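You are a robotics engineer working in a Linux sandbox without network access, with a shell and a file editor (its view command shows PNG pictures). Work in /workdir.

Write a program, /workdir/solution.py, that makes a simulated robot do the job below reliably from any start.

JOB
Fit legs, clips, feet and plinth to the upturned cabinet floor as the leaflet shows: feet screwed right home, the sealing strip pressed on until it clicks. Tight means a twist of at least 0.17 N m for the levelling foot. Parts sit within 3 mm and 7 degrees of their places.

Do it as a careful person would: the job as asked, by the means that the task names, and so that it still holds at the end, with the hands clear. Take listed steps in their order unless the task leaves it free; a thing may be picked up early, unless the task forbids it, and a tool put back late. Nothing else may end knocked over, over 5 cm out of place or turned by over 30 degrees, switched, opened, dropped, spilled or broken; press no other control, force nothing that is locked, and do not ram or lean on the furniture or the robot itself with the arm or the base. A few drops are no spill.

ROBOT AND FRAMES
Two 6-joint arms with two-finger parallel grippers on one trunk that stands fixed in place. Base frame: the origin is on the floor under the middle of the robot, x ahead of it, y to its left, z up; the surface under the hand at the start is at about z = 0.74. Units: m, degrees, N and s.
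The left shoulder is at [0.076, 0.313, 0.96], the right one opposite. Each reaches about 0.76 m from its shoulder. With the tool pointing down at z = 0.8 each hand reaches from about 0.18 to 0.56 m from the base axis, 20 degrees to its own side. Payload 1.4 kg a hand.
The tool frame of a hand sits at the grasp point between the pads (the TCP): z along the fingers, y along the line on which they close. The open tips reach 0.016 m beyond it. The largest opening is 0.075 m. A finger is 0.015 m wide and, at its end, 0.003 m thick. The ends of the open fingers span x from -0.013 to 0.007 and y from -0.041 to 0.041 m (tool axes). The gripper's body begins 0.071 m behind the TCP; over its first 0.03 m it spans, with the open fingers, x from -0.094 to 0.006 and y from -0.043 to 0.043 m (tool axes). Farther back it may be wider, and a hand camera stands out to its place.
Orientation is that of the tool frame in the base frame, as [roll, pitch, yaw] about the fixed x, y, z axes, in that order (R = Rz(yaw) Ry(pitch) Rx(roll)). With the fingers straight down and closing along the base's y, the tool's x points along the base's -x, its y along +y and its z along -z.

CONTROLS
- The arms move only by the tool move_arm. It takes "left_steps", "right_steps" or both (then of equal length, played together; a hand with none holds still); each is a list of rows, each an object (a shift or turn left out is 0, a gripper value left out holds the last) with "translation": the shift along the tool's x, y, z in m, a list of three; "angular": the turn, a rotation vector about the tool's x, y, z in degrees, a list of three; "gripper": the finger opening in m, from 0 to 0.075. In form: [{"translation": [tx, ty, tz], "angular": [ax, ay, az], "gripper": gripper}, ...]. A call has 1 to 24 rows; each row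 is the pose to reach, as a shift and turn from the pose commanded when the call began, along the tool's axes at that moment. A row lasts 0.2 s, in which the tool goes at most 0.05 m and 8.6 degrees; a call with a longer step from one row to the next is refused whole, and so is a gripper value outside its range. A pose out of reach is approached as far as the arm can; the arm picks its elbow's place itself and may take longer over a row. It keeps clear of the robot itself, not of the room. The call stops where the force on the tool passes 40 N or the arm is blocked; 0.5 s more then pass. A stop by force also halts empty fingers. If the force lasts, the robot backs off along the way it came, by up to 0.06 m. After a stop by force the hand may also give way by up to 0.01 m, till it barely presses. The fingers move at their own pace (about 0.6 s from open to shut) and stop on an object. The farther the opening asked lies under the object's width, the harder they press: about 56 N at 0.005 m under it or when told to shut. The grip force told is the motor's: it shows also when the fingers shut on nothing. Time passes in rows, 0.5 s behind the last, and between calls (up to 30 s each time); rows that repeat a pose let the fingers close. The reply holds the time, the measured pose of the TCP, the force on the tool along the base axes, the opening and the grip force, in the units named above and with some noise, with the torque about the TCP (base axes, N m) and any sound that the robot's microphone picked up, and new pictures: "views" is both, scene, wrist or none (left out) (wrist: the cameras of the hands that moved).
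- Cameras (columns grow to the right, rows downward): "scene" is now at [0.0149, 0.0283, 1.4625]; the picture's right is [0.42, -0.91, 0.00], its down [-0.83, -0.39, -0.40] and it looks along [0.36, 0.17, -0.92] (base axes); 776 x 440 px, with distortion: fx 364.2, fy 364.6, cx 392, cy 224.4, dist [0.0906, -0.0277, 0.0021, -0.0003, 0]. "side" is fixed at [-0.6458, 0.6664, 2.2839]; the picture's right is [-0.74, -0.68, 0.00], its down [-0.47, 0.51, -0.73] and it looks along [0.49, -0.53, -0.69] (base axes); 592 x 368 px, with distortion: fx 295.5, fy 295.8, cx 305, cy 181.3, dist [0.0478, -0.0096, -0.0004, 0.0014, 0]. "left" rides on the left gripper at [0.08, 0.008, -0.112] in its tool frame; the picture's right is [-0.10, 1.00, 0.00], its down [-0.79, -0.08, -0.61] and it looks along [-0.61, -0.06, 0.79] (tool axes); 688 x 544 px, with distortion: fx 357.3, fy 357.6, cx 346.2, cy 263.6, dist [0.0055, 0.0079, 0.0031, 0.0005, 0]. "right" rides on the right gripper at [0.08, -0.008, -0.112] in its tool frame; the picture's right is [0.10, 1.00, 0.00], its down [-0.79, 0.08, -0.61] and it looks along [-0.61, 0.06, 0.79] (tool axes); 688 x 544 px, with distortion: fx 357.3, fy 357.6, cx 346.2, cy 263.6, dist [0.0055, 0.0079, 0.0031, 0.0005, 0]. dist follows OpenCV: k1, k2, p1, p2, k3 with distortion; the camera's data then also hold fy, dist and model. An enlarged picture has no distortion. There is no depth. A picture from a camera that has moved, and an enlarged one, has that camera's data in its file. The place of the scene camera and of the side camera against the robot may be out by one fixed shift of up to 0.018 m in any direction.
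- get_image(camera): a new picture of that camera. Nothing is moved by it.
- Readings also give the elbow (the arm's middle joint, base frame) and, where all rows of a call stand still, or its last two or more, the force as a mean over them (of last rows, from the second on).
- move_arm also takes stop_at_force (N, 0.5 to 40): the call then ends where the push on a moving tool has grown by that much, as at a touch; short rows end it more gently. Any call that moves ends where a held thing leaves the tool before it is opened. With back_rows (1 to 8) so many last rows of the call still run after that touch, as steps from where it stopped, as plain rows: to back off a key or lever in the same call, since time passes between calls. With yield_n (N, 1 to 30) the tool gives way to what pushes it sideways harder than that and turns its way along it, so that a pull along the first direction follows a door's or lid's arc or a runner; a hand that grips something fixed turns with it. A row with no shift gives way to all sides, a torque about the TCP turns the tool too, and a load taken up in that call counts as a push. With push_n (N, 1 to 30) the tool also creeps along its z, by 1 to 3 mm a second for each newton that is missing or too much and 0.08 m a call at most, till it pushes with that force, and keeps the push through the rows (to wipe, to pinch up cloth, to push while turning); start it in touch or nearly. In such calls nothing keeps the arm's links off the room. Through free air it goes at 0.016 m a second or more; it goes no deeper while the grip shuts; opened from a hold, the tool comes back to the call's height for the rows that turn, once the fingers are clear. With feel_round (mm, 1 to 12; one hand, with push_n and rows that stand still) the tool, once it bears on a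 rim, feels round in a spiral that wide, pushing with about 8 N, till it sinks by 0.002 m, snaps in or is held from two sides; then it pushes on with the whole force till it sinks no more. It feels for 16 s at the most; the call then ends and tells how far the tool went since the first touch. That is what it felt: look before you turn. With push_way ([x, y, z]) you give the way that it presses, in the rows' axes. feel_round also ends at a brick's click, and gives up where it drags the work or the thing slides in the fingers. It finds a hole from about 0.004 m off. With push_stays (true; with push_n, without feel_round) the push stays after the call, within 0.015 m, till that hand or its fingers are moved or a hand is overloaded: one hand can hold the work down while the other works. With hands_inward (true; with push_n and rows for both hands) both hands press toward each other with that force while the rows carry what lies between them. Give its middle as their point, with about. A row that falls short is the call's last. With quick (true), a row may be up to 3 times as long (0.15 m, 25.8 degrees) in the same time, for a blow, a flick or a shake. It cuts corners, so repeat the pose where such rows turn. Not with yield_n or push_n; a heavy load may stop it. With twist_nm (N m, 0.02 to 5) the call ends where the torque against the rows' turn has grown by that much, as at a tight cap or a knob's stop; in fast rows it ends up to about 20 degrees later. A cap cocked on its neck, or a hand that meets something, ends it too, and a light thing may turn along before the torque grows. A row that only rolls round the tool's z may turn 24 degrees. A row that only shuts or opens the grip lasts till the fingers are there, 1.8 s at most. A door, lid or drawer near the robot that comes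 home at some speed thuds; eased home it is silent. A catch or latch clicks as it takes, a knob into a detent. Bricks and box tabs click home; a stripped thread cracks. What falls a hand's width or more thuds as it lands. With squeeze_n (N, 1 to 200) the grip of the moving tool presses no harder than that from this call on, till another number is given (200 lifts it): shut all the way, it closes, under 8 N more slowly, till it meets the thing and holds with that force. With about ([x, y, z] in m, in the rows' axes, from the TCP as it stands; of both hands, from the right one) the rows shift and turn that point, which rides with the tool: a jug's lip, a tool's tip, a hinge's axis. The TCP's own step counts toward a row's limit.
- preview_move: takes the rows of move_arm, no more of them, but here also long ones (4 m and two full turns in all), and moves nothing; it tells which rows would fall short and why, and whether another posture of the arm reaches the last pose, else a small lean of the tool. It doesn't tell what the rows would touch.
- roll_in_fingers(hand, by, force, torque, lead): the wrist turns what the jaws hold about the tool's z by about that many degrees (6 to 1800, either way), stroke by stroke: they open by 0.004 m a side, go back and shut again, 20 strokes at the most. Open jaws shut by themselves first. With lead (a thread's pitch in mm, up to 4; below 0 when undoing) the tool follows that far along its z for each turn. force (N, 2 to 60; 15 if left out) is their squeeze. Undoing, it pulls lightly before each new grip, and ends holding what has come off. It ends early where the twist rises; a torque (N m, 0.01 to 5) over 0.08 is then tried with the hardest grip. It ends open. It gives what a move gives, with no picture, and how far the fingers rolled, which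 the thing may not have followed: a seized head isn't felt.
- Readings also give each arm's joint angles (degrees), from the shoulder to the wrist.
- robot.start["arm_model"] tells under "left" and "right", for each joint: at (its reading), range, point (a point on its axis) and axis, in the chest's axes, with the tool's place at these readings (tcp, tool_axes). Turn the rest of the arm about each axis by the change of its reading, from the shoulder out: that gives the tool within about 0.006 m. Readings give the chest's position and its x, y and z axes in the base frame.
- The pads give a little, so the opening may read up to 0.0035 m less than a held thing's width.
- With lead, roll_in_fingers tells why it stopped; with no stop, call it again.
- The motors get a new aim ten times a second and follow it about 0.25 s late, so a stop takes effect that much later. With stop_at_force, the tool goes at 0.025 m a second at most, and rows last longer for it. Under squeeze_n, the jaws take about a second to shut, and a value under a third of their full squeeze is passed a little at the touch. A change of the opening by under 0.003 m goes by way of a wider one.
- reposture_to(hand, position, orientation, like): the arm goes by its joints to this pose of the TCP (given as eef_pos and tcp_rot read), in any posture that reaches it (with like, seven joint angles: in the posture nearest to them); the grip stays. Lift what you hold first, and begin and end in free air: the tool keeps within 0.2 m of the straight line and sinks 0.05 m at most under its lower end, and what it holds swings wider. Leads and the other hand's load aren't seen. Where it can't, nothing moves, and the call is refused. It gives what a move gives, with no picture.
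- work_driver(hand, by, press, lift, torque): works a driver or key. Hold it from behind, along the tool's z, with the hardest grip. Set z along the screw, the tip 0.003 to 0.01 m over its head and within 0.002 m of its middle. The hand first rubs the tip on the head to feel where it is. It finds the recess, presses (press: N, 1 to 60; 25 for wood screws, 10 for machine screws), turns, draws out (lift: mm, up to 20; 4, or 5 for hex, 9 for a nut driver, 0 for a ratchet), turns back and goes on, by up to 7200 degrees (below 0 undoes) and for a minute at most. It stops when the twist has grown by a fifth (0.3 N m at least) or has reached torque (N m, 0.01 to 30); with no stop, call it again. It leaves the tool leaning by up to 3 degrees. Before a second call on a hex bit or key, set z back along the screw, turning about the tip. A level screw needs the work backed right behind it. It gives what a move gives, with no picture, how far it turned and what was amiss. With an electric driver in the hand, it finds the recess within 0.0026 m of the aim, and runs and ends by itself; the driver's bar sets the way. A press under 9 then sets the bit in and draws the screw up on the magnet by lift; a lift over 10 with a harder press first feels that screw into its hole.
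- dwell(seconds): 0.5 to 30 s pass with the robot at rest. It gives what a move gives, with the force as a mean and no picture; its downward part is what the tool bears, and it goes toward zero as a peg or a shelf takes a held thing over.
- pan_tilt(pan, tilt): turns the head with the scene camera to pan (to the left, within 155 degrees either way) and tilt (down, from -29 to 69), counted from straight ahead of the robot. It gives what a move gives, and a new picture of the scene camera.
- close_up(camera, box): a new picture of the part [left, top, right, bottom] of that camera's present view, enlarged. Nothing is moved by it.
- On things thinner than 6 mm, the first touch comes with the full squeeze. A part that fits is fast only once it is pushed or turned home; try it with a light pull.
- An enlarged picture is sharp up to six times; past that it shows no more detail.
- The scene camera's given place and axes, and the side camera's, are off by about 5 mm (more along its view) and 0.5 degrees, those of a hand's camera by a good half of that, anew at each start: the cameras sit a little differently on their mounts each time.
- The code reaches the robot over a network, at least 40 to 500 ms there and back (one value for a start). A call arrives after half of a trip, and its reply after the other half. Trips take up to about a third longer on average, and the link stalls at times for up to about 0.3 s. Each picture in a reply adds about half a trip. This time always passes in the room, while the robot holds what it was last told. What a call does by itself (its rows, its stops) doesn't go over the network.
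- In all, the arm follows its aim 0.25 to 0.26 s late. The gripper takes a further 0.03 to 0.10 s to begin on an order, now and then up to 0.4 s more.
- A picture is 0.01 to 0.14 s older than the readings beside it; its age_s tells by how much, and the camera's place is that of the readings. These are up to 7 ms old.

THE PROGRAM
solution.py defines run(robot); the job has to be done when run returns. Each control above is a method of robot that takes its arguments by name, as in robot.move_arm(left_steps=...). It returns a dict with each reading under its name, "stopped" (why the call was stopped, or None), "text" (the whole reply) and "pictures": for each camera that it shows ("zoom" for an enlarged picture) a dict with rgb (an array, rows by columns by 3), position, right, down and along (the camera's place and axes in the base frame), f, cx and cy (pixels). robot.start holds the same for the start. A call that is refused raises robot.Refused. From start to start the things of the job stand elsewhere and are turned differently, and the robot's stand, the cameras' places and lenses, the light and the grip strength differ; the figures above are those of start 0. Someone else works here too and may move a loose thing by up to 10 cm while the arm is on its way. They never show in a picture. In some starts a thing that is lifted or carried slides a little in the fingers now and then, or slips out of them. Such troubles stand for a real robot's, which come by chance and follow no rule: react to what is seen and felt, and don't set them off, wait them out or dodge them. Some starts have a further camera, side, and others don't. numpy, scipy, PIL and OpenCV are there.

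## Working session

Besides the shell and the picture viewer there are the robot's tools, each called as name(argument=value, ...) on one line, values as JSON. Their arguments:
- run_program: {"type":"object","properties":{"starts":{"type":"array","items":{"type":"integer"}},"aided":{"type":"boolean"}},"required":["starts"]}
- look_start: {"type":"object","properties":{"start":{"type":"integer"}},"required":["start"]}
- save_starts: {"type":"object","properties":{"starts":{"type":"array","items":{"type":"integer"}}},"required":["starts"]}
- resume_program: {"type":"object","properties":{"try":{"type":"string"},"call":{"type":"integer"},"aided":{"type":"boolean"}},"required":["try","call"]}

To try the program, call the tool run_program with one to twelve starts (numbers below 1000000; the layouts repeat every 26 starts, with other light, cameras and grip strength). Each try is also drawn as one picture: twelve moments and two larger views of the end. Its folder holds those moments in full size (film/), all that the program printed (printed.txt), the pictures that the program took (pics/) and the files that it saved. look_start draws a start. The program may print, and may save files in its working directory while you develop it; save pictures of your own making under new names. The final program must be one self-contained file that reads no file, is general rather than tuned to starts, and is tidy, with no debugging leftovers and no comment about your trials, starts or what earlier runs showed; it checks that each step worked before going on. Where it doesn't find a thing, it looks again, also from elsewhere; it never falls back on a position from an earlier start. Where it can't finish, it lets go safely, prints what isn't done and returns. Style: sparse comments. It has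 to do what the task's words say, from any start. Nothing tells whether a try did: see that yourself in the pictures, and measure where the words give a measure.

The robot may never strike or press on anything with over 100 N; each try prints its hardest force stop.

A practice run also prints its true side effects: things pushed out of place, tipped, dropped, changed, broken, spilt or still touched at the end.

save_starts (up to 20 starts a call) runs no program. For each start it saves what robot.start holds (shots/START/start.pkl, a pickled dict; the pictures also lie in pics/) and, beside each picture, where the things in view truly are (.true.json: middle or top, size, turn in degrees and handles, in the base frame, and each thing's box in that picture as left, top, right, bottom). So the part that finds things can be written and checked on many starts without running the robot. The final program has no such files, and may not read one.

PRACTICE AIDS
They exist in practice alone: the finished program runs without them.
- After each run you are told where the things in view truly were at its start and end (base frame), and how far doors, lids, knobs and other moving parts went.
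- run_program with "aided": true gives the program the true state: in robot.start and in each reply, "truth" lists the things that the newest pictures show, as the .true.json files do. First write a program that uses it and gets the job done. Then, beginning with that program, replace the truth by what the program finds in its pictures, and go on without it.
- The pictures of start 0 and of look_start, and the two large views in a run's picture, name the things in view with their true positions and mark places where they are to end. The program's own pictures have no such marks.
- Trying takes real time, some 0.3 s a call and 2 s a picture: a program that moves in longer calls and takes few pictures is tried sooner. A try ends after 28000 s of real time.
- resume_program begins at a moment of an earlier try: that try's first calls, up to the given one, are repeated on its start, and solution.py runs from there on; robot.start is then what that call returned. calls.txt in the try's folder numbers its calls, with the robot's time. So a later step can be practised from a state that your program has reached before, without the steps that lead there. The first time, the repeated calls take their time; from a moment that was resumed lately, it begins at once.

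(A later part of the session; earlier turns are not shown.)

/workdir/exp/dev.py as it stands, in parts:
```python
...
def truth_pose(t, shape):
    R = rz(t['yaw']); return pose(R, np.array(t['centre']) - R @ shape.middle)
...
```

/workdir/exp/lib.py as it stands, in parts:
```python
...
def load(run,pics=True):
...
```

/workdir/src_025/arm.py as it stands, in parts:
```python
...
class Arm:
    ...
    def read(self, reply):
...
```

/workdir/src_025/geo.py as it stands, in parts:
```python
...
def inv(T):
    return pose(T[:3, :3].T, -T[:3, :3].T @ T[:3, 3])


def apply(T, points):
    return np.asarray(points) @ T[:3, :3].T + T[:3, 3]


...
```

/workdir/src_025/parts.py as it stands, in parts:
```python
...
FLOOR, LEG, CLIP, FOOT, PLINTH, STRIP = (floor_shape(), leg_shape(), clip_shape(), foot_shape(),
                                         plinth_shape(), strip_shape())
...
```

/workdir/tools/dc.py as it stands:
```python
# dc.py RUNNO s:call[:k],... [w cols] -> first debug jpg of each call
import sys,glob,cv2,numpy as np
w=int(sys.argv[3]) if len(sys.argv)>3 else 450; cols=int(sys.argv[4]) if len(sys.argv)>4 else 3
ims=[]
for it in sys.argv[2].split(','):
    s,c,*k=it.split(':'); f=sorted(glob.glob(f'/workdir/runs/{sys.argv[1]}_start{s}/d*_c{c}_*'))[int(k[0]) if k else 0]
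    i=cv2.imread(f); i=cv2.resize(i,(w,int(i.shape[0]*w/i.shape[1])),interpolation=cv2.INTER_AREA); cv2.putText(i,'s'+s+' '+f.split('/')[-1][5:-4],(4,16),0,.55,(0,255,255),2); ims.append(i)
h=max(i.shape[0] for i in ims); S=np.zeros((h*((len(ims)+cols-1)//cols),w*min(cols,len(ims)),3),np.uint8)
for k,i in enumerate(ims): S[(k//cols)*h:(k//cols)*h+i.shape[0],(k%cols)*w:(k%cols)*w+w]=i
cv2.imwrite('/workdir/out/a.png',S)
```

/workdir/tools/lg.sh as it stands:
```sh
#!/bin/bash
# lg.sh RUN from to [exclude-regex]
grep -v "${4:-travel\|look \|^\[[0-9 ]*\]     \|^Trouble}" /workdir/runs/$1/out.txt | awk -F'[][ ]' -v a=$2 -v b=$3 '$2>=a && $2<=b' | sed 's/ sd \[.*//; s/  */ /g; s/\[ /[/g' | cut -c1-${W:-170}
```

```bash
cd /workdir; for s in 3:618:720 18:735:772; do IFS=: read r a b <<< "$s"; echo "== $s"; W=165 tools/lg.sh 025_start$r $a $b 'look|close up|there|truth: d.*tilt [0-9/]*$XX' | awk '!/refit/ || n[$1]++<3' | grep -v "\] *\(leg\|foot\|clip\)"; done
```

```text
== 3:618:720
[620 1538] look left sup 0.98 164 floor 1.00 130 cam [0.05 -0.1 -0. -0.16 -0.35 -0.4 ] floor [-0.02 -0.14 -0.11]
[621 1538] close up 0.99 148 [-0.04 0.02 -0. 0.83 -0.97 2.87]
[621 1538] refit plinth 0.97 139 score 68 [0.02 -0.01 -0. 0.07 0.03 -0.01]
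[621 1538] FITTED plinth truth: d [0. -0. -0.] tilt 0/0
[621 1538] FETCH sealing strip [0.39 -0.27 0.76] right cost 15.4 truth: d [1. -0. -0.] tilt 0/2
[621 1538] travel left [0.12 0.58 1. ] 1 cut 0.0
[622 1551] travel right [0.4 -0.27 0.91] 1 cut 0.0
[623 1555] look right sup 0.87 140 floor 0.73 45 cam [-0.02 0.1 0.14 -0.41 -0.24 -0.44] floor [-0. 0.02 -0.01]
[623 1555] examine sealing strip q 1.84 ev 0.98 moved [-0.05 -1.31 -0.2 ] 1 deg truth: d [1. 1. -0.] tilt 0/1
[623 1555] plan right cost 19.4 grasp [-3.16 -0. 18.28] w 23/40 tilt in part 22 world 22 take 1.6
[623 1555] travel right [0.4 -0.27 0.82] 1 cut 0.0
[624 1568] look right sup 1.00 33 floor 0.00 0 cam [0.11 0.03 -0.06 0.1 -0.4 -0.07] floor [0. 0. 0.]
[624 1568] look right sup 1.00 33 floor 0.00 0 cam [0.11 0.03 -0.06 0.1 -0.4 -0.07] floor [0. 0. 0.]
[624 1568] look right sup 1.00 33 floor 0.00 0 cam [0.11 0.03 -0.06 0.1 -0.4 -0.07] floor [0. 0. 0.]
[624 1568] examine sealing strip q 1.90 ev 1.00 moved [-0.38 -0.06 0.24] 1 deg truth: d [1. 1. -1.] tilt 0/2
[629 1577] at [0.06 0.12 0.2 0.16 0.35 0.13] [-0.5 -0.1 1. ]
[630 1578] shut 22.3 of 22.6 50.6 [-1. -0.5 5.7]
[631 1581] TROUBLE the sealing strip slipped out of the hand <- advance:2224 fetch:2260 take:2284 withdraw:1017 line:974 follow:968 send:940
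[632 1582] TROUBLE the left arm stopped: stopped in row 1 (right hand): the held thing left the tool; the commanded pose is now the measured one <- recover:2567 grip
[637 1589] travel right [0.29 -0.34 1.19] 1 cut 0.0
[643 1592] overview ['0.99 221', '0.99 77', '0.57 112'] [0.42 0.19 0.74] -92.31884151747833
[643 1592] there plinth [0.3 0.19 0.81] 0.25 15162 0.94 86
[643 1592] there leg [0.34 0.29 0.81] 0.24 243 0.90 10
[643 1592] there leg [0.33 0.09 0.81] 0.03 55 1.00 5
[643 1592] there foot [0.5 0.29 0.86] 0.22 426 0.97 30
[643 1592] REPORT cpu 172 extent [0.16 -0.46 0.99 0.79] missing {}
[643 1592] sealing strip [0.38 -0.32 0.76] truth: d [-0. -1. -3.] tilt 174/178
[643 1592] FETCH sealing strip [0.38 -0.32 0.76] right cost 18.0 truth: d [-0. -1. -3.] tilt 174/178
[643 1592] travel right [0.39 -0.31 0.9 ] 1 cut 0.0
[644 1605] look right sup 0.97 71 floor 0.00 0 cam [-0.04 0.01 0.02 -0.03 -0.01 -0.07] floor [0. 0. 0.]
[644 1605] examine sealing strip q 1.95 ev 0.99 moved [0.35 -2.73 -0.31] 2 deg truth: d [-1. 2. -3.] tilt 174/177
[644 1605] travel right [0.34 -0.24 0.89] 1 cut 0.0
[645 1609] look right sup 1.00 41 floor 0.00 0 cam [-0.04 -0.13 0.06 -0.11 0.07 -0.12] floor [0. 0. 0.]
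[645 1609] examine sealing strip q 1.89 ev 1.00 moved [1.31 0.02 -2.28] 0 deg truth: d [-2. 2. -0.] tilt 174/177
[645 1609] plan right cost 17.8 grasp [-22.67 0. -1.69] w 23/35 tilt in part 165 world 13 take 1.1
[645 1609] travel right [0.4 -0.33 0.81] 1 cut 0.0
[646 1617] look right sup 1.00 28 floor 0.00 0 cam [0.11 0.01 -0.09 0.26 -0.55 -0.11] floor [0. 0. 0.]
[646 1617] look right sup 1.00 28 floor 0.00 0 cam [0.11 0.01 -0.09 0.26 -0.55 -0.11] floor [0. 0. 0.]
[646 1617] look right sup 1.00 28 floor 0.00 0 cam [0.11 0.01 -0.09 0.26 -0.55 -0.11] floor [0. 0. 0.]
[646 1617] examine sealing strip q 1.92 ev 1.00 moved [-2.49 0.79 -0.07] 0 deg truth: d [1. 1. -0.] tilt 174/177
[651 1626] at [0.02 0.08 0.01 -0.91 0.2 0.16] [0.1 -0.4 0.6]
[652 1627] shut 22.3 of 22.6 51.2 [0.7 -0.2 3.3]
[653 1630] look right sup 1.00 39 floor 0.00 0 cam [0.08 -0.01 -0.05 0.08 -0.33 -0.01] floor [0. 0. 0.]
[653 1630] look right sup 0.97 39 floor 0.00 0 cam [0.08 -0.01 -0.05 0.09 -0.33 -0.01] floor [0. 0. 0.]
[653 1630] look right sup 1.00 39 floor 0.00 0 cam [0.08 -0.01 -0.05 0.08 -0.33 -0.01] floor [0. 0. 0.]
[654 1630] close up 0.99 221 [-0.07 -0.06 0.01 0.76 -0.84 1.64]
[654 1630] refit sealing strip 0.88 88 score 56 [-0.24 0.21 -0.03 -0.32 0.04 0.34]
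[654 1630] DELIVER sealing strip right [('insert', inf), ('set_down', inf), ('hand_over', 17.0)]
[654 1630] travel right [0.38 -0.06 0.99] 1 cut 0.0
[655 1637] look right sup 0.83 156 floor 0.81 132 cam [0.06 0.05 0.1 -0.07 -0.31 -0.08] floor [-0.03 0.26 -0.11]
[656 1637] close up 0.83 195 [-0.07 -0.05 0.03 -0.39 -1.14 7.66]
[656 1637] refit sealing strip 0.50 107 score -6 [-0.85 0.89 -0.4 -0.13 0.08 2.39]
[656 1637] refit sealing strip 0.54 104 score 0 [-0.85 -0.56 -0.32 -0.63 0.26 2.72]
[656 1637] refit sealing strip 0.48 114 score -38 [-0.09 -2.96 0.08 1.13 0.06 -0.87]
[656 1637] travel left [0.31 0.01 1.01] 1 cut 0.0
[658 1646] look left sup 1.00 6 floor 0.00 0 cam [-0.11 0.16 0.09 0.41 0.06 0.48] floor [0. 0. 0.]
[658 1646] look left sup 1.00 6 floor 0.00 0 cam [-0.11 0.16 0.09 0.41 0.06 0.48] floor [0. 0. 0.]
[658 1646] look left sup 1.00 6 floor 0.00 0 cam [-0.11 0.16 0.09 0.41 0.06 0.48] floor [0. 0. 0.]
[658 1646] refit sealing strip 0.82 45 score 14 [-0.08 0.07 -0. 0.23 -0.02 -0.1 ]
[662 1653] reach [-0.17 -0.27 0.24 -0.7 0.77 -0.02] [0.1 1. -0.2]
[663 1654] shut 22.3 of 22.6 51.3 [0. 2.1 0.6]
[665 1659] travel right [0.29 -0.34 1.19] 1 cut 0.0
[667 1664] look left sup 0.00 0 floor 0.00 0 cam [0. 0. 0. 0. 0. 0.] floor [0. 0. 0.]
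[667 1664] look left sup 0.00 0 floor 0.00 0 cam [0. 0. 0. 0. 0. 0.] floor [0. 0. 0.]
[667 1664] look left sup 0.00 0 floor 0.00 0 cam [0. 0. 0. 0. 0. 0.] floor [0. 0. 0.]
[668 1664] close up 0.34 67 [-0.05 -0.02 -0.12 -0.72 1.37 0.05]
[668 1664] refit sealing strip 0.36 87 score -22 [0.53 1.9 0.01 -0.52 0.04 1.22]
[668 1664] refit sealing strip 0.87 86 score 49 [0.01 0.01 0.01 -0.07 -0. 0. ]
[668 1664] refit sealing strip 0.31 90 score -41 [0.13 3.52 -0.31 -0.49 -0.12 2.07]
[668 1664] DELIVER sealing strip left [('insert', 5.1)]
[668 1664] travel left [0.3 0.22 0.9 ] 4 cut 0.0
[671 1680] look left sup 0.98 129 floor 1.00 106 cam [-0.16 0.09 -0.16 -0.09 0.4 0.58] floor [-0.07 0.86 0.12]
[672 1680] close up 0.91 152 [-0.06 0.03 0.06 0.71 -0.42 2.2 ]
[672 1680] refit sealing strip 0.97 38 score 24 [-0.35 -0.1 0.02 -0.08 -0.07 0.04]
[675 1685] look left sup 0.95 121 floor 0.96 103 cam [0.08 -0.07 0.18 0.22 -0.67 -0.11] floor [0.04 -0.49 0.31]
[676 1685] close up 0.95 156 [-0.05 0.02 0.04 0.59 -0.71 2.46]
[676 1685] refit sealing strip 0.98 45 score 23 [-0.38 -0.08 0.03 -0.06 -0.07 0.03]
[680 1693] entry [-0.04 0.1 0.02] F [0.1 -0.2 0.6]
[681 1695] stage -2 [0. 0. 0.] [1.35 0.82 3.99] F [-1.2 7.6 20.5] M [0.59 -0.08 0.02] ['heard: snap']
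[684 1700] look left sup 0.99 135 floor 1.00 120 cam [0.01 -0.1 -0.01 0.08 0.01 -0.41] floor [-0. -0.07 -0.05]
[685 1700] close up 0.95 174 [-0.04 0.03 0.04 0.33 -0.52 2.65]
[685 1700] refit sealing strip 0.99 82 score 54 [-0.4 0.09 -0.01 1.2 -0.1 -0.09]
[685 1700] TROUBLE the sealing strip is not in its place <- advance:2218 deliver:2363 insert:2446
[687 1705] travel left [0.12 0.58 1. ] 1 cut 0.0
[693 1709] overview ['0.99 215', '0.99 76', '0.61 112'] [0.42 0.19 0.74] -92.32251635382258
[693 1709] there plinth [0.3 0.19 0.81] -0.20 9355 0.98 53
[693 1709] there leg [0.34 0.29 0.81] 0.18 168 1.00 4
[693 1709] there leg [0.33 0.09 0.81] -0.14 36 1.00 3
[693 1709] there foot [0.5 0.29 0.86] 0.08 413 0.97 30
[693 1709] REPORT cpu 190 extent [0.16 -0.46 0.99 0.79] missing {}
[693 1709] sealing strip [0.3 0.19 0.86] truth: d [1. 3. -3.] tilt 0/2
[693 1709] FETCH sealing strip [0.3 0.19 0.86] left cost 14.0 truth: d [1. 3. -3.] tilt 0/2
[693 1709] travel left [0.32 0.3 0.97] 1 cut 0.0
[694 1726] look left sup 0.94 306 floor 0.90 183 cam [-0.16 0.07 0.06 0.19 -0.21 0.22] floor [-0.03 1.66 -1.37]
[694 1726] examine sealing strip q 1.86 ev 0.90 moved [-0.61 1.86 -2.51] 0 deg truth: d [-0. -0. -0.] tilt 0/1
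[694 1726] plan left cost 12.2 grasp [-47.67 0. 15.69] w 23/35 tilt in part 15 world 15 take 6.6
[694 1726] travel left [0.29 0.14 0.92] 1 cut 0.0
[695 1732] look left sup 0.94 187 floor 0.94 173 cam [0.01 0.03 -0.02 0.33 -0.08 0.02] floor [0.02 0. 0.59]
[695 1732] examine sealing strip q 1.83 ev 0.80 moved [0.03 -0.06 -0.16] 0 deg truth: d [1. -0. 0.] tilt 0/1
[700 1741] at [0.01 0.07 -0.44 0.15 -0.34 -0.17] [-0.3 -0.9 1.5]
[701 1742] shut 22.3 of 22.6 50.6 [-0.4 -0.1 4.5]
[702 1745] look left sup 1.00 135 floor 1.00 130 cam [0.05 0.09 0.05 0.29 -0.17 0.15] floor [-0.01 -0.09 0.53]
[703 1745] close up 0.99 122 [-0.06 0.04 0.01 0.88 -0.13 1.92]
[703 1745] refit sealing strip 0.87 39 score 23 [-0.15 -0. 0. 0.01 -0.03 0.03]
[703 1745] DELIVER sealing strip left [('insert', 5.0)]
[703 1745] travel left [0.3 0.24 0.89] 2 cut 0.0
[705 1756] look left sup 0.02 127 floor 0.02 127 cam [-0. 0.02 0.01 0.09 0.01 0. ] floor [0. -0. -0.05]
[705 1756] look left sup 0.02 128 floor 0.02 128 cam [-0. 0.02 0.01 0.11 0.01 0. ] floor [0. 0. -0.06]
[705 1756] look left sup 0.02 128 floor 0.02 128 cam [-0. 0.02 0.01 0.1 0.01 0. ] floor [0. 0. -0.05]
[706 1758] look left sup 0.01 125 floor 0.01 125 cam [-0. 0. 0. 0.02 0. -0. ] floor [0. 0. -0.01]
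[706 1758] look left sup 0.02 126 floor 0.02 126 cam [0. 0.01 -0. 0.05 -0.01 -0.01] floor [-0. 0.01 -0.03]
[706 1758] look left sup 0.02 126 floor 0.02 126 cam [0. 0.01 -0. 0.05 -0.01 -0.01] floor [-0. 0.01 -0.03]
[706 1758] TROUBLE the cabinet floor is not where it was <- advance:2218 deliver:2363 insert:2426 confirm:2366 check_load:1896 views_of:1871 look:1730 look:1733
[708 1761] DELIVER sealing strip left [('insert', 6.6)]
[708 1761] travel left [0.29 0.14 0.89] 3 cut 0.0
[710 1772] TROUBLE the left arm stopped: stopped in row 21 (left hand): the force on the tool passed its limit at 69 N (the readings are from after the stop); the co
[715 1780] DELIVER sealing strip left [('set_down', inf)]
[715 1780] TROUBLE no place for the sealing strip <- advance:2218 deliver:2362
[717 1783] DELIVER sealing strip left [('set_down', inf)]
[717 1783] TROUBLE no place for the sealing strip <- advance:2218 deliver:2362
[719 1786] DELIVER sealing strip left [('set_down', inf)]
[719 1786] TROUBLE no place for the sealing strip <- advance:2218 deliver:2362
== 18:735:772
[735 1463] close up 0.79 163 [-0.1 -0.09 -0.11 0.43 -1.07 2.4 ]
[735 1463] refit plinth 0.99 157 score 94 [0.01 0.05 0.02 -0.14 0.03 -0.05]
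[735 1463] FITTED plinth truth: d [-2. 3. 0.] tilt 0/0
[735 1463] FETCH sealing strip [0.52 -0.28 0.75] right cost 18.3 truth: d [-1. 0. -0.] tilt 180/177
[735 1463] travel left [0.12 0.58 1. ] 2 cut 0.0
[736 1470] travel right [0.53 -0.27 0.89] 1 cut 0.0
[737 1474] look right sup 0.88 125 floor 0.12 17 cam [-0.09 0.15 0.04 0.25 -0.35 -0.23] floor [-0. 0.04 -0. ]
[737 1474] examine sealing strip q 1.75 ev 0.94 moved [-2. 0.11 -2.9 ] 1 deg truth: d [1. 0. 2.] tilt 180/177
[737 1474] travel right [0.45 -0.22 0.85] 1 cut 0.0
[738 1478] look right sup 0.62 45 floor 0.00 0 cam [-0.05 -0.05 -0.02 -0.21 0.33 0.39] floor [0. 0. 0.]
[738 1478] examine sealing strip q 1.78 ev 0.96 moved [-2.86 -1.31 2.65] 2 deg truth: d [4. 2. -0.] tilt 180/176
[738 1478] plan right cost 19.3 grasp [-100. 0. -4.] w 23/35 tilt in part 180 world 4 take 0.9
[738 1478] travel right [0.42 -0.29 0.81] 2 cut 0.0
[739 1484] look right sup 0.90 40 floor 0.20 5 cam [-0.04 0.09 -0.04 -0.01 -0.07 -0.11] floor [0. -0. 0.]
[739 1484] examine sealing strip q 1.88 ev 0.99 moved [4.8 0.41 0.04] 1 deg truth: d [-1. 1. -0.] tilt 180/175
[739 1484] plan right cost 14.9 grasp [-25. 0. -4.] w 23/35 tilt in part 180 world 5 take 1.1
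[739 1484] travel right [0.5 -0.27 0.81] 1 cut 0.0
[740 1489] look right sup 1.00 34 floor 0.00 0 cam [-0.05 -0.07 0.03 -0.49 -0.01 0.21] floor [0. 0. 0.]
[740 1489] look right sup 1.00 34 floor 0.00 0 cam [-0.05 -0.07 0.03 -0.5 -0.01 0.22] floor [0. 0. 0.]
[740 1489] look right sup 1.00 34 floor 0.00 0 cam [-0.05 -0.07 0.03 -0.49 -0.01 0.22] floor [0. 0. 0.]
[740 1489] examine sealing strip q 1.87 ev 0.99 moved [2.24 1.01 -1. ] 2 deg truth: d [-3. 0. 1.] tilt 180/177
[740 1489] plan right cost 20.6 grasp [-45.78 -0. -4.63] w 23/37 tilt in part 179 world 1 take 1.0
[746 1499] at [-0.07 -0.31 -0.36 -0.1 0.13 0.58] [0.6 0.4 0.1]
[747 1500] shut 22.1 of 22.6 50.5 [-0.9 -0.3 3.4]
[748 1502] look right sup 1.00 29 floor 0.00 0 cam [0.01 -0.03 -0.04 0.06 -0.13 0.06] floor [0. 0. 0.]
[748 1502] look right sup 1.00 29 floor 0.00 0 cam [0.01 -0.03 -0.04 0.06 -0.13 0.06] floor [0. 0. 0.]
[748 1502] look right sup 1.00 29 floor 0.00 0 cam [0.01 -0.03 -0.04 0.06 -0.13 0.06] floor [0. 0. 0.]
[749 1502] close up 0.88 210 [-0.1 -0.12 -0.09 0.6 -1.2 2. ]
[749 1502] refit sealing strip 0.99 69 score 60 [-0.18 0. 0. 0.03 -0.01 0.02]
[749 1502] DELIVER sealing strip right [('insert', inf), ('set_down', inf), ('hand_over', 16.6)]
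[749 1502] travel right [0.4 0.07 0.99] 2 cut 0.0
[751 1513] look right sup 0.86 22 floor 0.86 22 cam [-0.04 0. 0.03 -0.12 -0.06 0.22] floor [-0. 0.03 0.02]
[751 1513] look right sup 0.86 22 floor 0.86 22 cam [-0.04 0. 0.03 -0.12 -0.06 0.22] floor [-0. 0.03 0.02]
[751 1513] look right sup 0.86 22 floor 0.86 22 cam [-0.04 0. 0.03 -0.12 -0.06 0.22] floor [-0. 0.03 0.02]
[752 1513] close up 0.00 181 [-0.12 -0.14 -0.13 -3.94 1.52 2.53]
[752 1513] refit sealing strip 0.43 86 score -12 [0.35 -1.96 0.37 -2.39 0.4 -0.34]
[752 1513] refit sealing strip 0.31 86 score -56 [-0.51 -8.52 0.78 -1.59 1.73 25.2 ]
[752 1513] refit sealing strip 0.23 83 score -38 [-0.6 4.22 -3.68 -2.45 -4.56 -5.64]
[752 1513] TROUBLE the sealing strip is not seen in the hand <- advance:2218 deliver:2363 hand_over:2393 confirm:2367
[754 1516] DELIVER sealing strip right [('insert', inf), ('set_down', inf), ('hand_over', 18.2)]
[754 1516] travel right [0.47 -0.03 1.01] 1 cut 0.0
[755 1519] look right sup 1.00 128 floor 1.00 91 cam [-0.21 -0.22 0.13 -0.91 0.28 1.08] floor [-0.01 0.13 0.21]
[756 1519] close up 0.10 201 [-0.11 -0.12 -0.1 -2.91 -0.53 2.26]
[756 1519] refit sealing strip 0.83 92 score 42 [-0.22 0. 0.01 0.12 -0.01 0.01]
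[756 1519] travel left [0.4 0.07 1.04] 1 cut 0.0
[757 1525] look left sup 1.00 53 floor 1.00 14 cam [-0.03 -0.05 -0.06 -0.12 -0.07 0.03] floor [0. 0.04 0.03]
[757 1525] refit sealing strip 1.00 57 score 28 [0.06 0.12 -0. 1.59 0.01 0.08]
[761 1530] reach [-0.49 0.34 -0.69 -1.43 0.69 0.02] [-2. 1.9 0.2]
[762 1532] shut 22.1 of 22.6 49.9 [-1.4 1.1 1. ]
[764 1535] travel right [0.29 -0.34 1.19] 1 cut 0.0
[766 1541] look left sup 0.95 57 floor 0.00 0 cam [-0.13 -0.05 0.01 -0.02 0.12 -0.15] floor [-0. 0. 0.]
[767 1541] close up 0.00 112 [-0.02 -0.03 -0.11 -4.8 1.9 4.85]
[767 1541] refit sealing strip 0.85 107 score 54 [-0.28 -0.03 -0.01 -0.04 -0.04 0.03]
[767 1541] DELIVER sealing strip left [('insert', 6.4)]
[767 1541] travel left [0.37 0.26 0.89] 2 cut 0.0
[769 1550] look left sup 0.97 118 floor 0.97 77 cam [-0.02 0.15 -0.01 -0.17 -0.52 -0.48] floor [-0.01 0.23 -0.07]
[770 1550] close up 0.82 173 [-0.1 -0.07 -0.12 0.56 -1.12 2.51]
[770 1550] refit sealing strip 0.86 66 score 31 [-0.4 0.03 0. -0.73 -0.07 -0.01]
[770 1550] DELIVER sealing strip left [('set_down', inf)]
[770 1550] TROUBLE no place for the sealing strip <- advance:2218 deliver:2362
[772 1554] DELIVER sealing strip left [('set_down', inf)]
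[772 1554] TROUBLE no place for the sealing strip <- advance:2218 deliver:2362
```

```bash
cd /workdir; cat tools/lg.sh; cat > tools/tr.py <<'EOF'
# tr.py RUN name calls... -> truth of a thing in the floor's frame (mm)
exec(open('/workdir/exp/lib.py').read())
L=load(sys.argv[1],False); name=sys.argv[2]
for c in map(int,sys.argv[3:]):
    f=next(t for e in L[c::-1] for t in (e.get('truth') or []) if t['name']=='cabinet floor' and e['pictures'])
    for t in L[c].get('truth') or []:
        if name in t['name']: print(c,t['name'],apply(inv(truth_pose(f,FLOOR)),np.array(t['centre']))*1e3,'yaw %.0f tilt %.0f'%((t['yaw']-f['yaw']+180)%360-180,t['tilt']))
EOF
python3 tools/tr.py 025_start3 strip 671 675 684 685 694 702; python3 tools/tr.py 025_start3 plinth 684 | grep -v clip; grep -n "SEAT" src/parts.py; python3 tools/dc.py 025 3:672:0,3:672:1,3:676:0,3:676:1,3:685:0,3:685:1 560 3
```

```text
#!/bin/bash
# lg.sh RUN from to [exclude-regex]
grep -v "${4:-travel\|look \|^\[[0-9 ]*\]     \|^Trouble}" /workdir/runs/$1/out.txt | awk -F'[][ ]' -v a=$2 -v b=$3 '$2>=a && $2<=b' | sed 's/ sd \[.*//; s/  */ /g; s/\[ /[/g' | cut -c1-${W:-170}
671 sealing strip [   0.29 -120.15  144.  ] yaw -180 tilt 1
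675 sealing strip [   0.39 -122.15  134.  ] yaw 179 tilt 2
684 sealing strip [   0.34 -121.15  116.  ] yaw 179 tilt 0
685 sealing strip [   0.34 -121.15  116.  ] yaw 179 tilt 0
694 sealing strip [   0.34 -121.15  116.  ] yaw 179 tilt 0
702 sealing strip [  -1.6  -122.25  159.  ] yaw -180 tilt 1
684 plinth [   0.08 -116.16   68.  ] yaw 0 tilt 0
7:LEG_SEAT, CLIP_SEAT, FOOT_SEAT, LEG_TOP = 21.0, 20.3, 79.3, 94.0
8:PLINTH_SEAT, STRIP_SEAT = at(0, -114.2, 18), at(0, -8, 89)
40:    s.square(BLACK, 36, (17, CLIP_SEAT))
41:    s.square(BLACK, 30, (CLIP_SEAT, 43.5))
```

View /workdir/out/a.png

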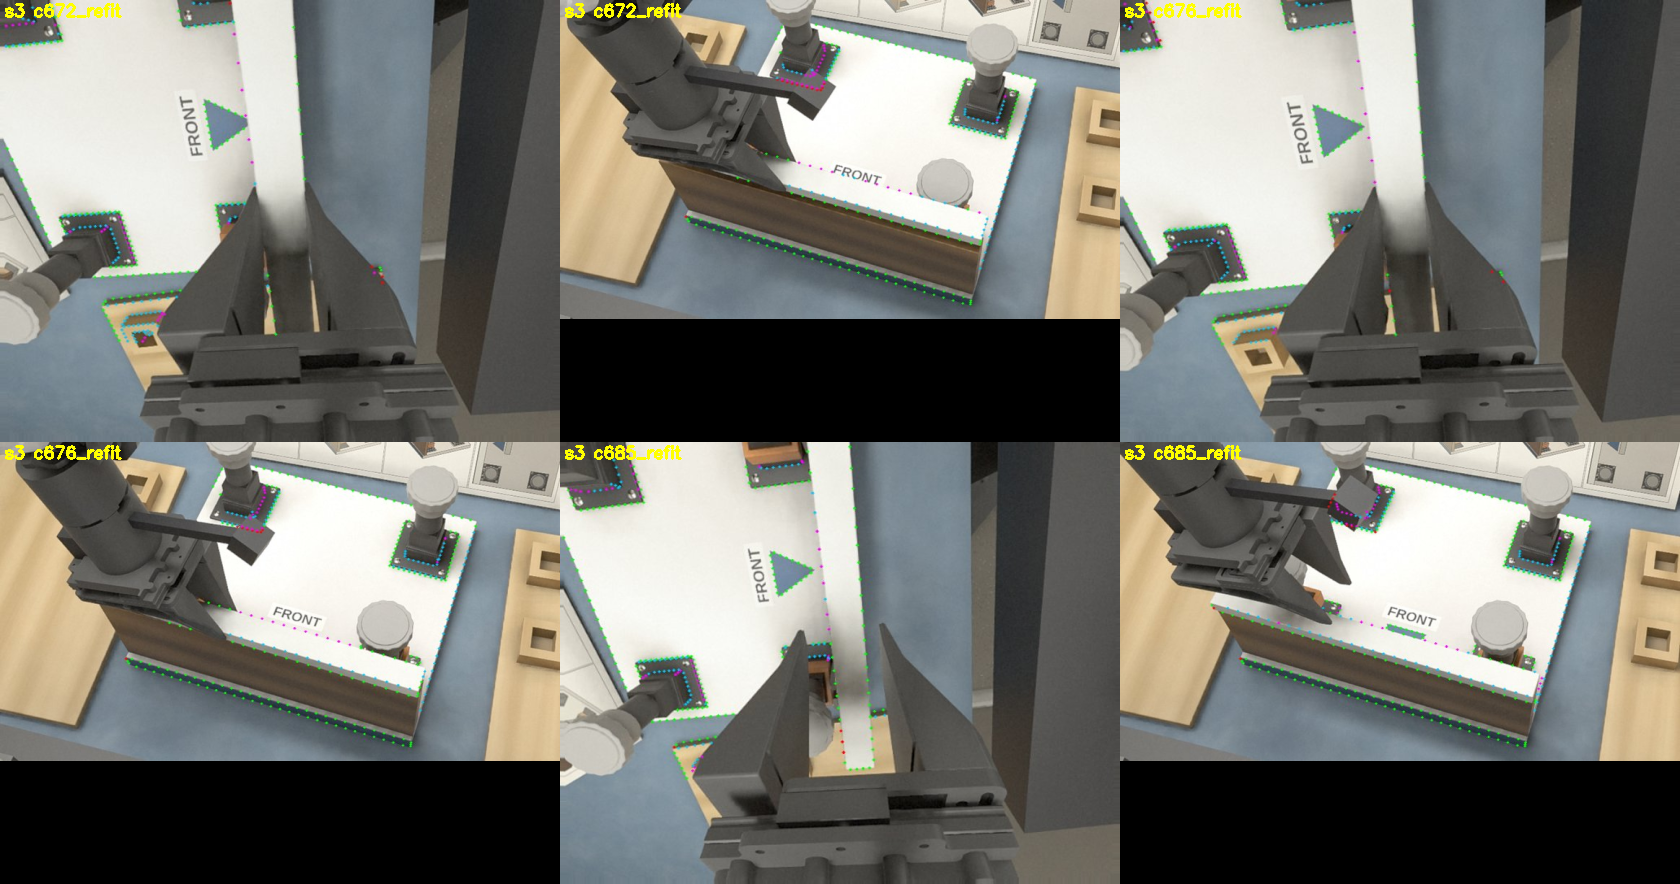

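```bash
cd /workdir; sed -i 's/grep -v "${4:-travel\\|look \\|^\\\[\[0-9 \]\*\\\]     \\|^Trouble}"/grep -Ev "look |^\\[[0-9 ]*\\]     |^Trouble|${4:-travel}"/' tools/lg.sh; cat tools/lg.sh | tail -1; for s in 22:690:818 24:640:668 0:655:690; do IFS=: read r a b <<< "$s"; echo "== $s"; W=130 tools/lg.sh 025_start$r $a $b 'there|overview|travel|entry|press|plan' | awk '!/refit/ || n[$1]++<2' | grep -v "\] *\(leg\|foot\|clip\)"; done
```

```text
grep -Ev "look |^\[[0-9 ]*\]     |^Trouble|${4:-travel}" /workdir/runs/$1/out.txt | awk -F'[][ ]' -v a=$2 -v b=$3 '$2>=a && $2<=b' | sed 's/ sd \[.*//; s/  */ /g; s/\[ /[/g' | cut -c1-${W:-170}
== 22:690:818
[690 1348] FETCH sealing strip [0.42 -0.14 0.76] left cost 17.0 truth: d [1. -1. -1.] tilt 0/0
[693 1359] examine sealing strip q 1.96 ev 0.97 moved [-1.23 -1.35 -1.66] 2 deg truth: d [3. 0. 1.] tilt 0/2
[694 1368] examine sealing strip q 1.97 ev 1.00 moved [0.46 -0.23 0.78] 2 deg truth: d [2. 1. 0.] tilt 0/1
[700 1376] at [-0.13 -0.49 0.31 0.83 0.02 -0.06] [-0.8 0. 1.6]
[701 1378] shut 22.0 of 22.6 55.0 [-0.7 -0.6 4. ]
[703 1380] close up 0.68 44 [0.01 0.01 -0.05 -0.09 0.02 -0.21]
[703 1380] refit sealing strip 0.87 55 score 26 [-0.23 0.11 -0.03 0.26 -0.1 -0.19]
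[703 1380] DELIVER sealing strip left [('insert', 4.3)]
[706 1387] close up 0.85 213 [-0. -0.01 -0.09 0.38 -0.54 0.62]
[706 1387] refit sealing strip 0.87 79 score 42 [0.15 0.01 -0. 0.19 0.03 0.03]
[710 1390] close up 0.80 213 [0. -0.01 -0.1 0.22 -0.52 0.75]
[710 1390] refit sealing strip 0.44 88 score -11 [-0.23 4.49 -0.56 -2.64 -0.56 -3.38]
[710 1390] refit sealing strip 0.42 85 score -12 [0.11 4.71 -0.59 -3.09 -0.34 -2.58]
[710 1390] TROUBLE the sealing strip is not seen in the hand <- advance:2218 deliver:2363 insert:2436 confirm:2367
[715 1397] DELIVER sealing strip left [('insert', 10.3)]
[717 1398] close up 0.83 213 [-0. -0.02 -0.1 0.24 -0.57 0.58]
[717 1398] refit sealing strip 0.34 105 score -16 [-0.13 8.04 -1.4 -4.76 -1.92 -8.92]
[717 1398] refit sealing strip 0.37 108 score -18 [-0.17 7.62 -1.29 -5.55 -1.79 -8.25]
[717 1398] TROUBLE the sealing strip is not seen in the hand <- advance:2218 deliver:2363 insert:2426 confirm:2367
[719 1401] DELIVER sealing strip left [('set_down', 23.2)]
[721 1404] close up 0.85 214 [0.01 -0.02 -0.11 0.07 -0.43 0.77]
[721 1404] refit sealing strip 0.86 66 score 32 [0.29 -0.01 0. 0.41 0.07 0.05]
[732 1416] REPORT cpu 155 extent [0.26 -0.46 1.08 0.79] missing {}
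[732 1416] FETCH sealing strip [0.44 0.48 0.76] left cost 16.5 truth: d [1. -0. 0.] tilt 0/0
[733 1421] examine sealing strip q 1.81 ev 0.95 moved [3.47 0.21 4.75] 90 deg truth: d [-4. -1. -4.] tilt 0/90
[734 1424] examine sealing strip q 1.59 ev 0.95 moved [2.37 2.39 2.09] 1 deg truth: d [-6. -3. -6.] tilt 0/91
[734 1424] TROUBLE no way to take up the sealing strip <- advance:2224 fetch:2251
[742 1433] REPORT cpu 162 extent [0.26 -0.46 1.08 0.79] missing {}
[742 1433] FETCH sealing strip [0.44 0.48 0.77] left cost inf truth: d [-5. -3. -6.] tilt 0/91
[743 1441] examine sealing strip q 1.82 ev 0.95 moved [-9.33 -5.89 -2.08] 5 deg truth: d [3. 3. -4.] tilt 0/86
[744 1445] examine sealing strip q 1.82 ev 0.95 moved [2.7 1.74 0.34] 0 deg truth: d [1. 1. -5.] tilt 0/86
[744 1445] TROUBLE no way to take up the sealing strip <- advance:2224 fetch:2251
[752 1453] REPORT cpu 171 extent [0.26 -0.46 1.08 0.79] missing {}
[752 1453] FETCH sealing strip [0.44 0.47 0.76] left cost inf truth: d [2. 2. -5.] tilt 0/86
[753 1462] examine sealing strip q 1.50 ev 0.93 moved [2.07 2.38 -4.44] 86 deg truth: d [-1. 0. -0.] tilt 0/0
[754 1466] examine sealing strip q 1.99 ev 0.99 moved [0.62 0.05 0.31] 5 deg truth: d [-2. 0. -1.] tilt 0/4
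[755 1469] examine sealing strip q 1.71 ev 0.99 moved [-0.23 0.19 -0.22] 3 deg truth: d [-2. -0. -0.] tilt 0/2
[760 1476] at [0.08 0.02 0.06 0.85 0.87 -0.02] [0.9 0. 0.8]
[761 1477] shut 22.2 of 22.6 55.2 [1. 0.8 4.4]
[763 1479] close up 0.87 214 [-0.02 -0.01 -0.13 -0.25 -0.33 0.99]
[763 1479] refit sealing strip 0.93 70 score 40 [0.49 -0.02 0. -0.01 0.1 0.01]
[763 1479] DELIVER sealing strip left [('insert', 7.2)]
[765 1484] close up 0.81 213 [-0.02 -0.01 -0.1 -0.3 -0.2 1.03]
[765 1484] refit sealing strip 0.97 63 score 36 [0.48 -0.01 -0.02 3.08 0.1 -0.03]
[769 1487] close up 0.83 213 [-0.02 -0. -0.09 -0.15 -0.18 0.98]
[769 1487] refit sealing strip 0.76 54 score 14 [0.12 -0.1 0.03 0.23 -0.06 0. ]
[778 1499] stage -2 [0. 0. 0.] [4.31 0.07 1.85] F [3.3 -0.3 1.3] M [0.05 0.34 -0.02] 
[782 1504] close up 0.83 217 [-0.01 0. -0.1 -0.18 -0.23 1.06]
[782 1504] refit sealing strip 1.00 41 score 45 [0.3 0.04 0.01 -0.06 0.06 0.02]
[782 1504] TROUBLE the sealing strip is not in its place <- advance:2218 deliver:2363 insert:2446
[790 1511] REPORT cpu 181 extent [0.26 -0.46 1.08 0.79] missing {}
[790 1511] FETCH sealing strip [0.52 0.31 0.86] left cost 23.5 truth: d [1. -0. -1.] tilt 0/1
[792 1522] examine sealing strip q 1.91 ev 0.96 moved [0.75 -0.26 -1.21] 1 deg truth: d [-0. -0. 0.] tilt 0/2
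[793 1530] examine sealing strip q 1.86 ev 0.77 moved [0.54 -0.49 1.1 ] 1 deg truth: d [-1. 0. -1.] tilt 0/2
[799 1538] at [0.02 -0.32 0.3 0.99 0.05 0.63] [-2. 0.1 0.3]
[800 1539] shut 22.0 of 22.6 55.0 [2. -0.5 5.2]
[802 1542] close up 0.83 218 [-0.02 0.04 -0. 0.17 -0.05 0.87]
[802 1542] refit sealing strip 0.89 71 score 38 [-0.07 -0.01 0.01 -0.13 -0.01 -0. ]
[802 1542] DELIVER sealing strip left [('insert', 7.0)]
[804 1545] close up 0.82 215 [-0.02 0.04 -0.01 -0.13 0.01 1.11]
[804 1545] refit sealing strip 0.29 90 score -28 [-0.04 9.9 -1.91 -4.41 0.53 1.38]
[804 1545] refit sealing strip 0.30 90 score -23 [0.06 11.58 -2.33 -3.9 0.89 2.72]
[804 1545] TROUBLE the sealing strip is not seen in the hand <- advance:2218 deliver:2363 insert:2426 confirm:2367
[806 1547] DELIVER sealing strip left [('insert', 13.0)]
[808 1549] close up 0.82 215 [-0.03 0.03 -0.02 -0.02 -0.04 0.9 ]
[808 1549] refit sealing strip 0.33 90 score -24 [-0.04 9.51 -1.84 -3. 0.71 2.08]
[808 1549] refit sealing strip 0.39 79 score -16 [0.14 0.04 -0.93 -0.9 0.8 1.61]
[808 1549] TROUBLE the sealing strip is not seen in the hand <- advance:2218 deliver:2363 insert:2426 confirm:2367
[810 1552] DELIVER sealing strip left [('set_down', 70.0)]
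[812 1555] close up 0.87 219 [-0.03 0.03 -0.03 -0. -0.07 0.73]
[812 1555] refit sealing strip 0.95 75 score 43 [0.1 -0. 0. -0.02 0.02 -0. ]
[818 1566] END cpu 193 mem 343
== 24:640:668
[648 1322] stage 19 [0. 0. 0.] [4.06 0.07 21.87] F [-0.8 -1.1 3.8] M [0.51 -0.04 0.14] 
[649 1324] stage 8 [0. 0. 0.] [7.33 -0.07 12.21] F [-2. 1.9 2.5] M [-0.44 0. 0.08] 
[650 1326] stage -4 [0. 0. 0.] [2.98 -0.11 -1.36] F [-0.5 3.8 4. ] M [-0.44 -0.01 0.1 ] 
[654 1330] close up 0.99 134 [-0.04 0.01 0.04 -0.08 1.13 -0.07]
[654 1330] refit plinth 0.93 123 score 68 [-0.02 -0.08 -0.03 0.22 -0.07 0.15]
[654 1330] FITTED plinth truth: d [-1. -2. 0.] tilt 0/0
[654 1330] FETCH sealing strip [0.25 -0.11 0.76] left cost 15.0 truth: d [10. 2. 2.] tilt 0/1
[655 1344] examine sealing strip q 2.00 ev 1.00 moved [13.26 1.62 2.75] 179 deg truth: d [-3. 0. -1.] tilt 0/180
[657 1351] examine sealing strip q 1.76 ev 0.93 moved [-2.36 -0.31 -0.79] 179 deg truth: d [-1. 1. 0.] tilt 0/1
[658 1355] examine sealing strip q 1.83 ev 1.00 moved [-0.14 -0.12 -0.08] 0 deg truth: d [-1. 1. 0.] tilt 0/1
[663 1362] at [-0.21 0.24 -0.03 -0.57 -1.35 0.84] [-0.8 0.3 1. ]
[664 1363] shut 22.1 of 22.6 59.6 [2.7 -1. 4.6]
[666 1366] close up 1.00 52 [-0.05 -0.01 -0.01 0.1 0.76 -0.53]
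[666 1366] refit sealing strip 0.96 52 score 21 [-0.23 -0.25 0.01 -0.86 -0.07 -0.09]
[666 1366] DELIVER sealing strip left [('insert', 4.5)]
[668 1372] DELIVER sealing strip left [('insert', 5.0)]
== 0:655:690
[655 1524] examine sealing strip q 1.96 ev 1.00 moved [-1.29 0.78 1.47] 2 deg truth: d [-1. 0. -1.] tilt 0/1
[660 1531] at [0.31 -0.46 0.19 0.04 -1.14 0.97] [-0.2 0.9 0.7]
[661 1532] shut 22.2 of 22.6 56.1 [1. -1.1 4.5]
[663 1534] close up 0.88 75 [-0. -0. -0.01 0.05 0.17 -0.33]
[663 1534] refit sealing strip 0.95 41 score 16 [0.06 -0.01 0.01 0. 0.01 0.07]
[663 1534] DELIVER sealing strip left [('insert', 4.5)]
[666 1542] close up 0.80 171 [-0.01 -0.02 -0.01 0.2 -0.58 2.76]
[666 1542] refit sealing strip 0.37 51 score -12 [0.1 -3.11 -0.15 2.66 -0.33 0.96]
[666 1542] refit sealing strip 0.37 51 score -13 [0.09 -2.91 -0.19 2.78 -0.38 0.74]
[666 1542] TROUBLE the sealing strip is not seen in the hand <- advance:2218 deliver:2363 insert:2426 confirm:2367
[668 1545] DELIVER sealing strip left [('insert', 5.8)]
[672 1558] close up 0.83 157 [0. -0.03 -0.03 0.31 -0.61 2.87]
[672 1558] refit sealing strip 0.97 39 score 24 [-0.2 -0.48 0.07 -0.59 0.07 0.84]
[676 1562] close up 0.83 167 [0. -0.02 -0.04 0.33 -0.68 2.91]
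[676 1562] refit sealing strip 0.91 44 score 19 [-0.3 -0.36 0.06 0.06 0.03 0.68]
[681 1569] stage -2 [0. 0. 0.] [1.5 -0.13 1.4 ] F [0.2 6.2 19.6] M [-0.11 -0.11 0.11] ['heard: snap']
[685 1573] close up 0.85 176 [-0. -0.02 -0.02 0.23 -0.58 2.92]
[685 1573] refit sealing strip 0.99 70 score 42 [-0.39 0.06 -0.01 -0.14 -0.09 -0.1 ]
[685 1573] FITTED sealing strip truth: d [0. 0. 2.] tilt 0/0
```

```bash
cd /workdir; python3 tools/tr.py 025_start22 strip 705 709 716 764 768 781 803;  python3 tools/tr.py 025_start18 strip 769; python3 tools/dc.py 025 22:706:0,22:710:0,22:710:1,22:769:0,22:769:1,22:782:1,0:666:0,0:666:1,18:770:1,18:770:0,18:752:0,22:733:0 480 3
```

```text
705 sealing strip [   0.32 -123.47  148.  ] yaw 0 tilt 1
709 sealing strip [   0.01 -121.49  134.  ] yaw 0 tilt 3
716 sealing strip [   1.31 -123.31  144.  ] yaw 0 tilt 3
764 sealing strip [   2.29 -123.16  147.  ] yaw 0 tilt 1
768 sealing strip [  -0.51 -124.61  134.  ] yaw 0 tilt 0
781 sealing strip [ -28.27 -121.92  116.  ] yaw 0 tilt 0
803 sealing strip [  -2.96 -121.96  146.  ] yaw 0 tilt 1
769 sealing strip [   0.3  -123.06  144.  ] yaw 0 tilt 4
```

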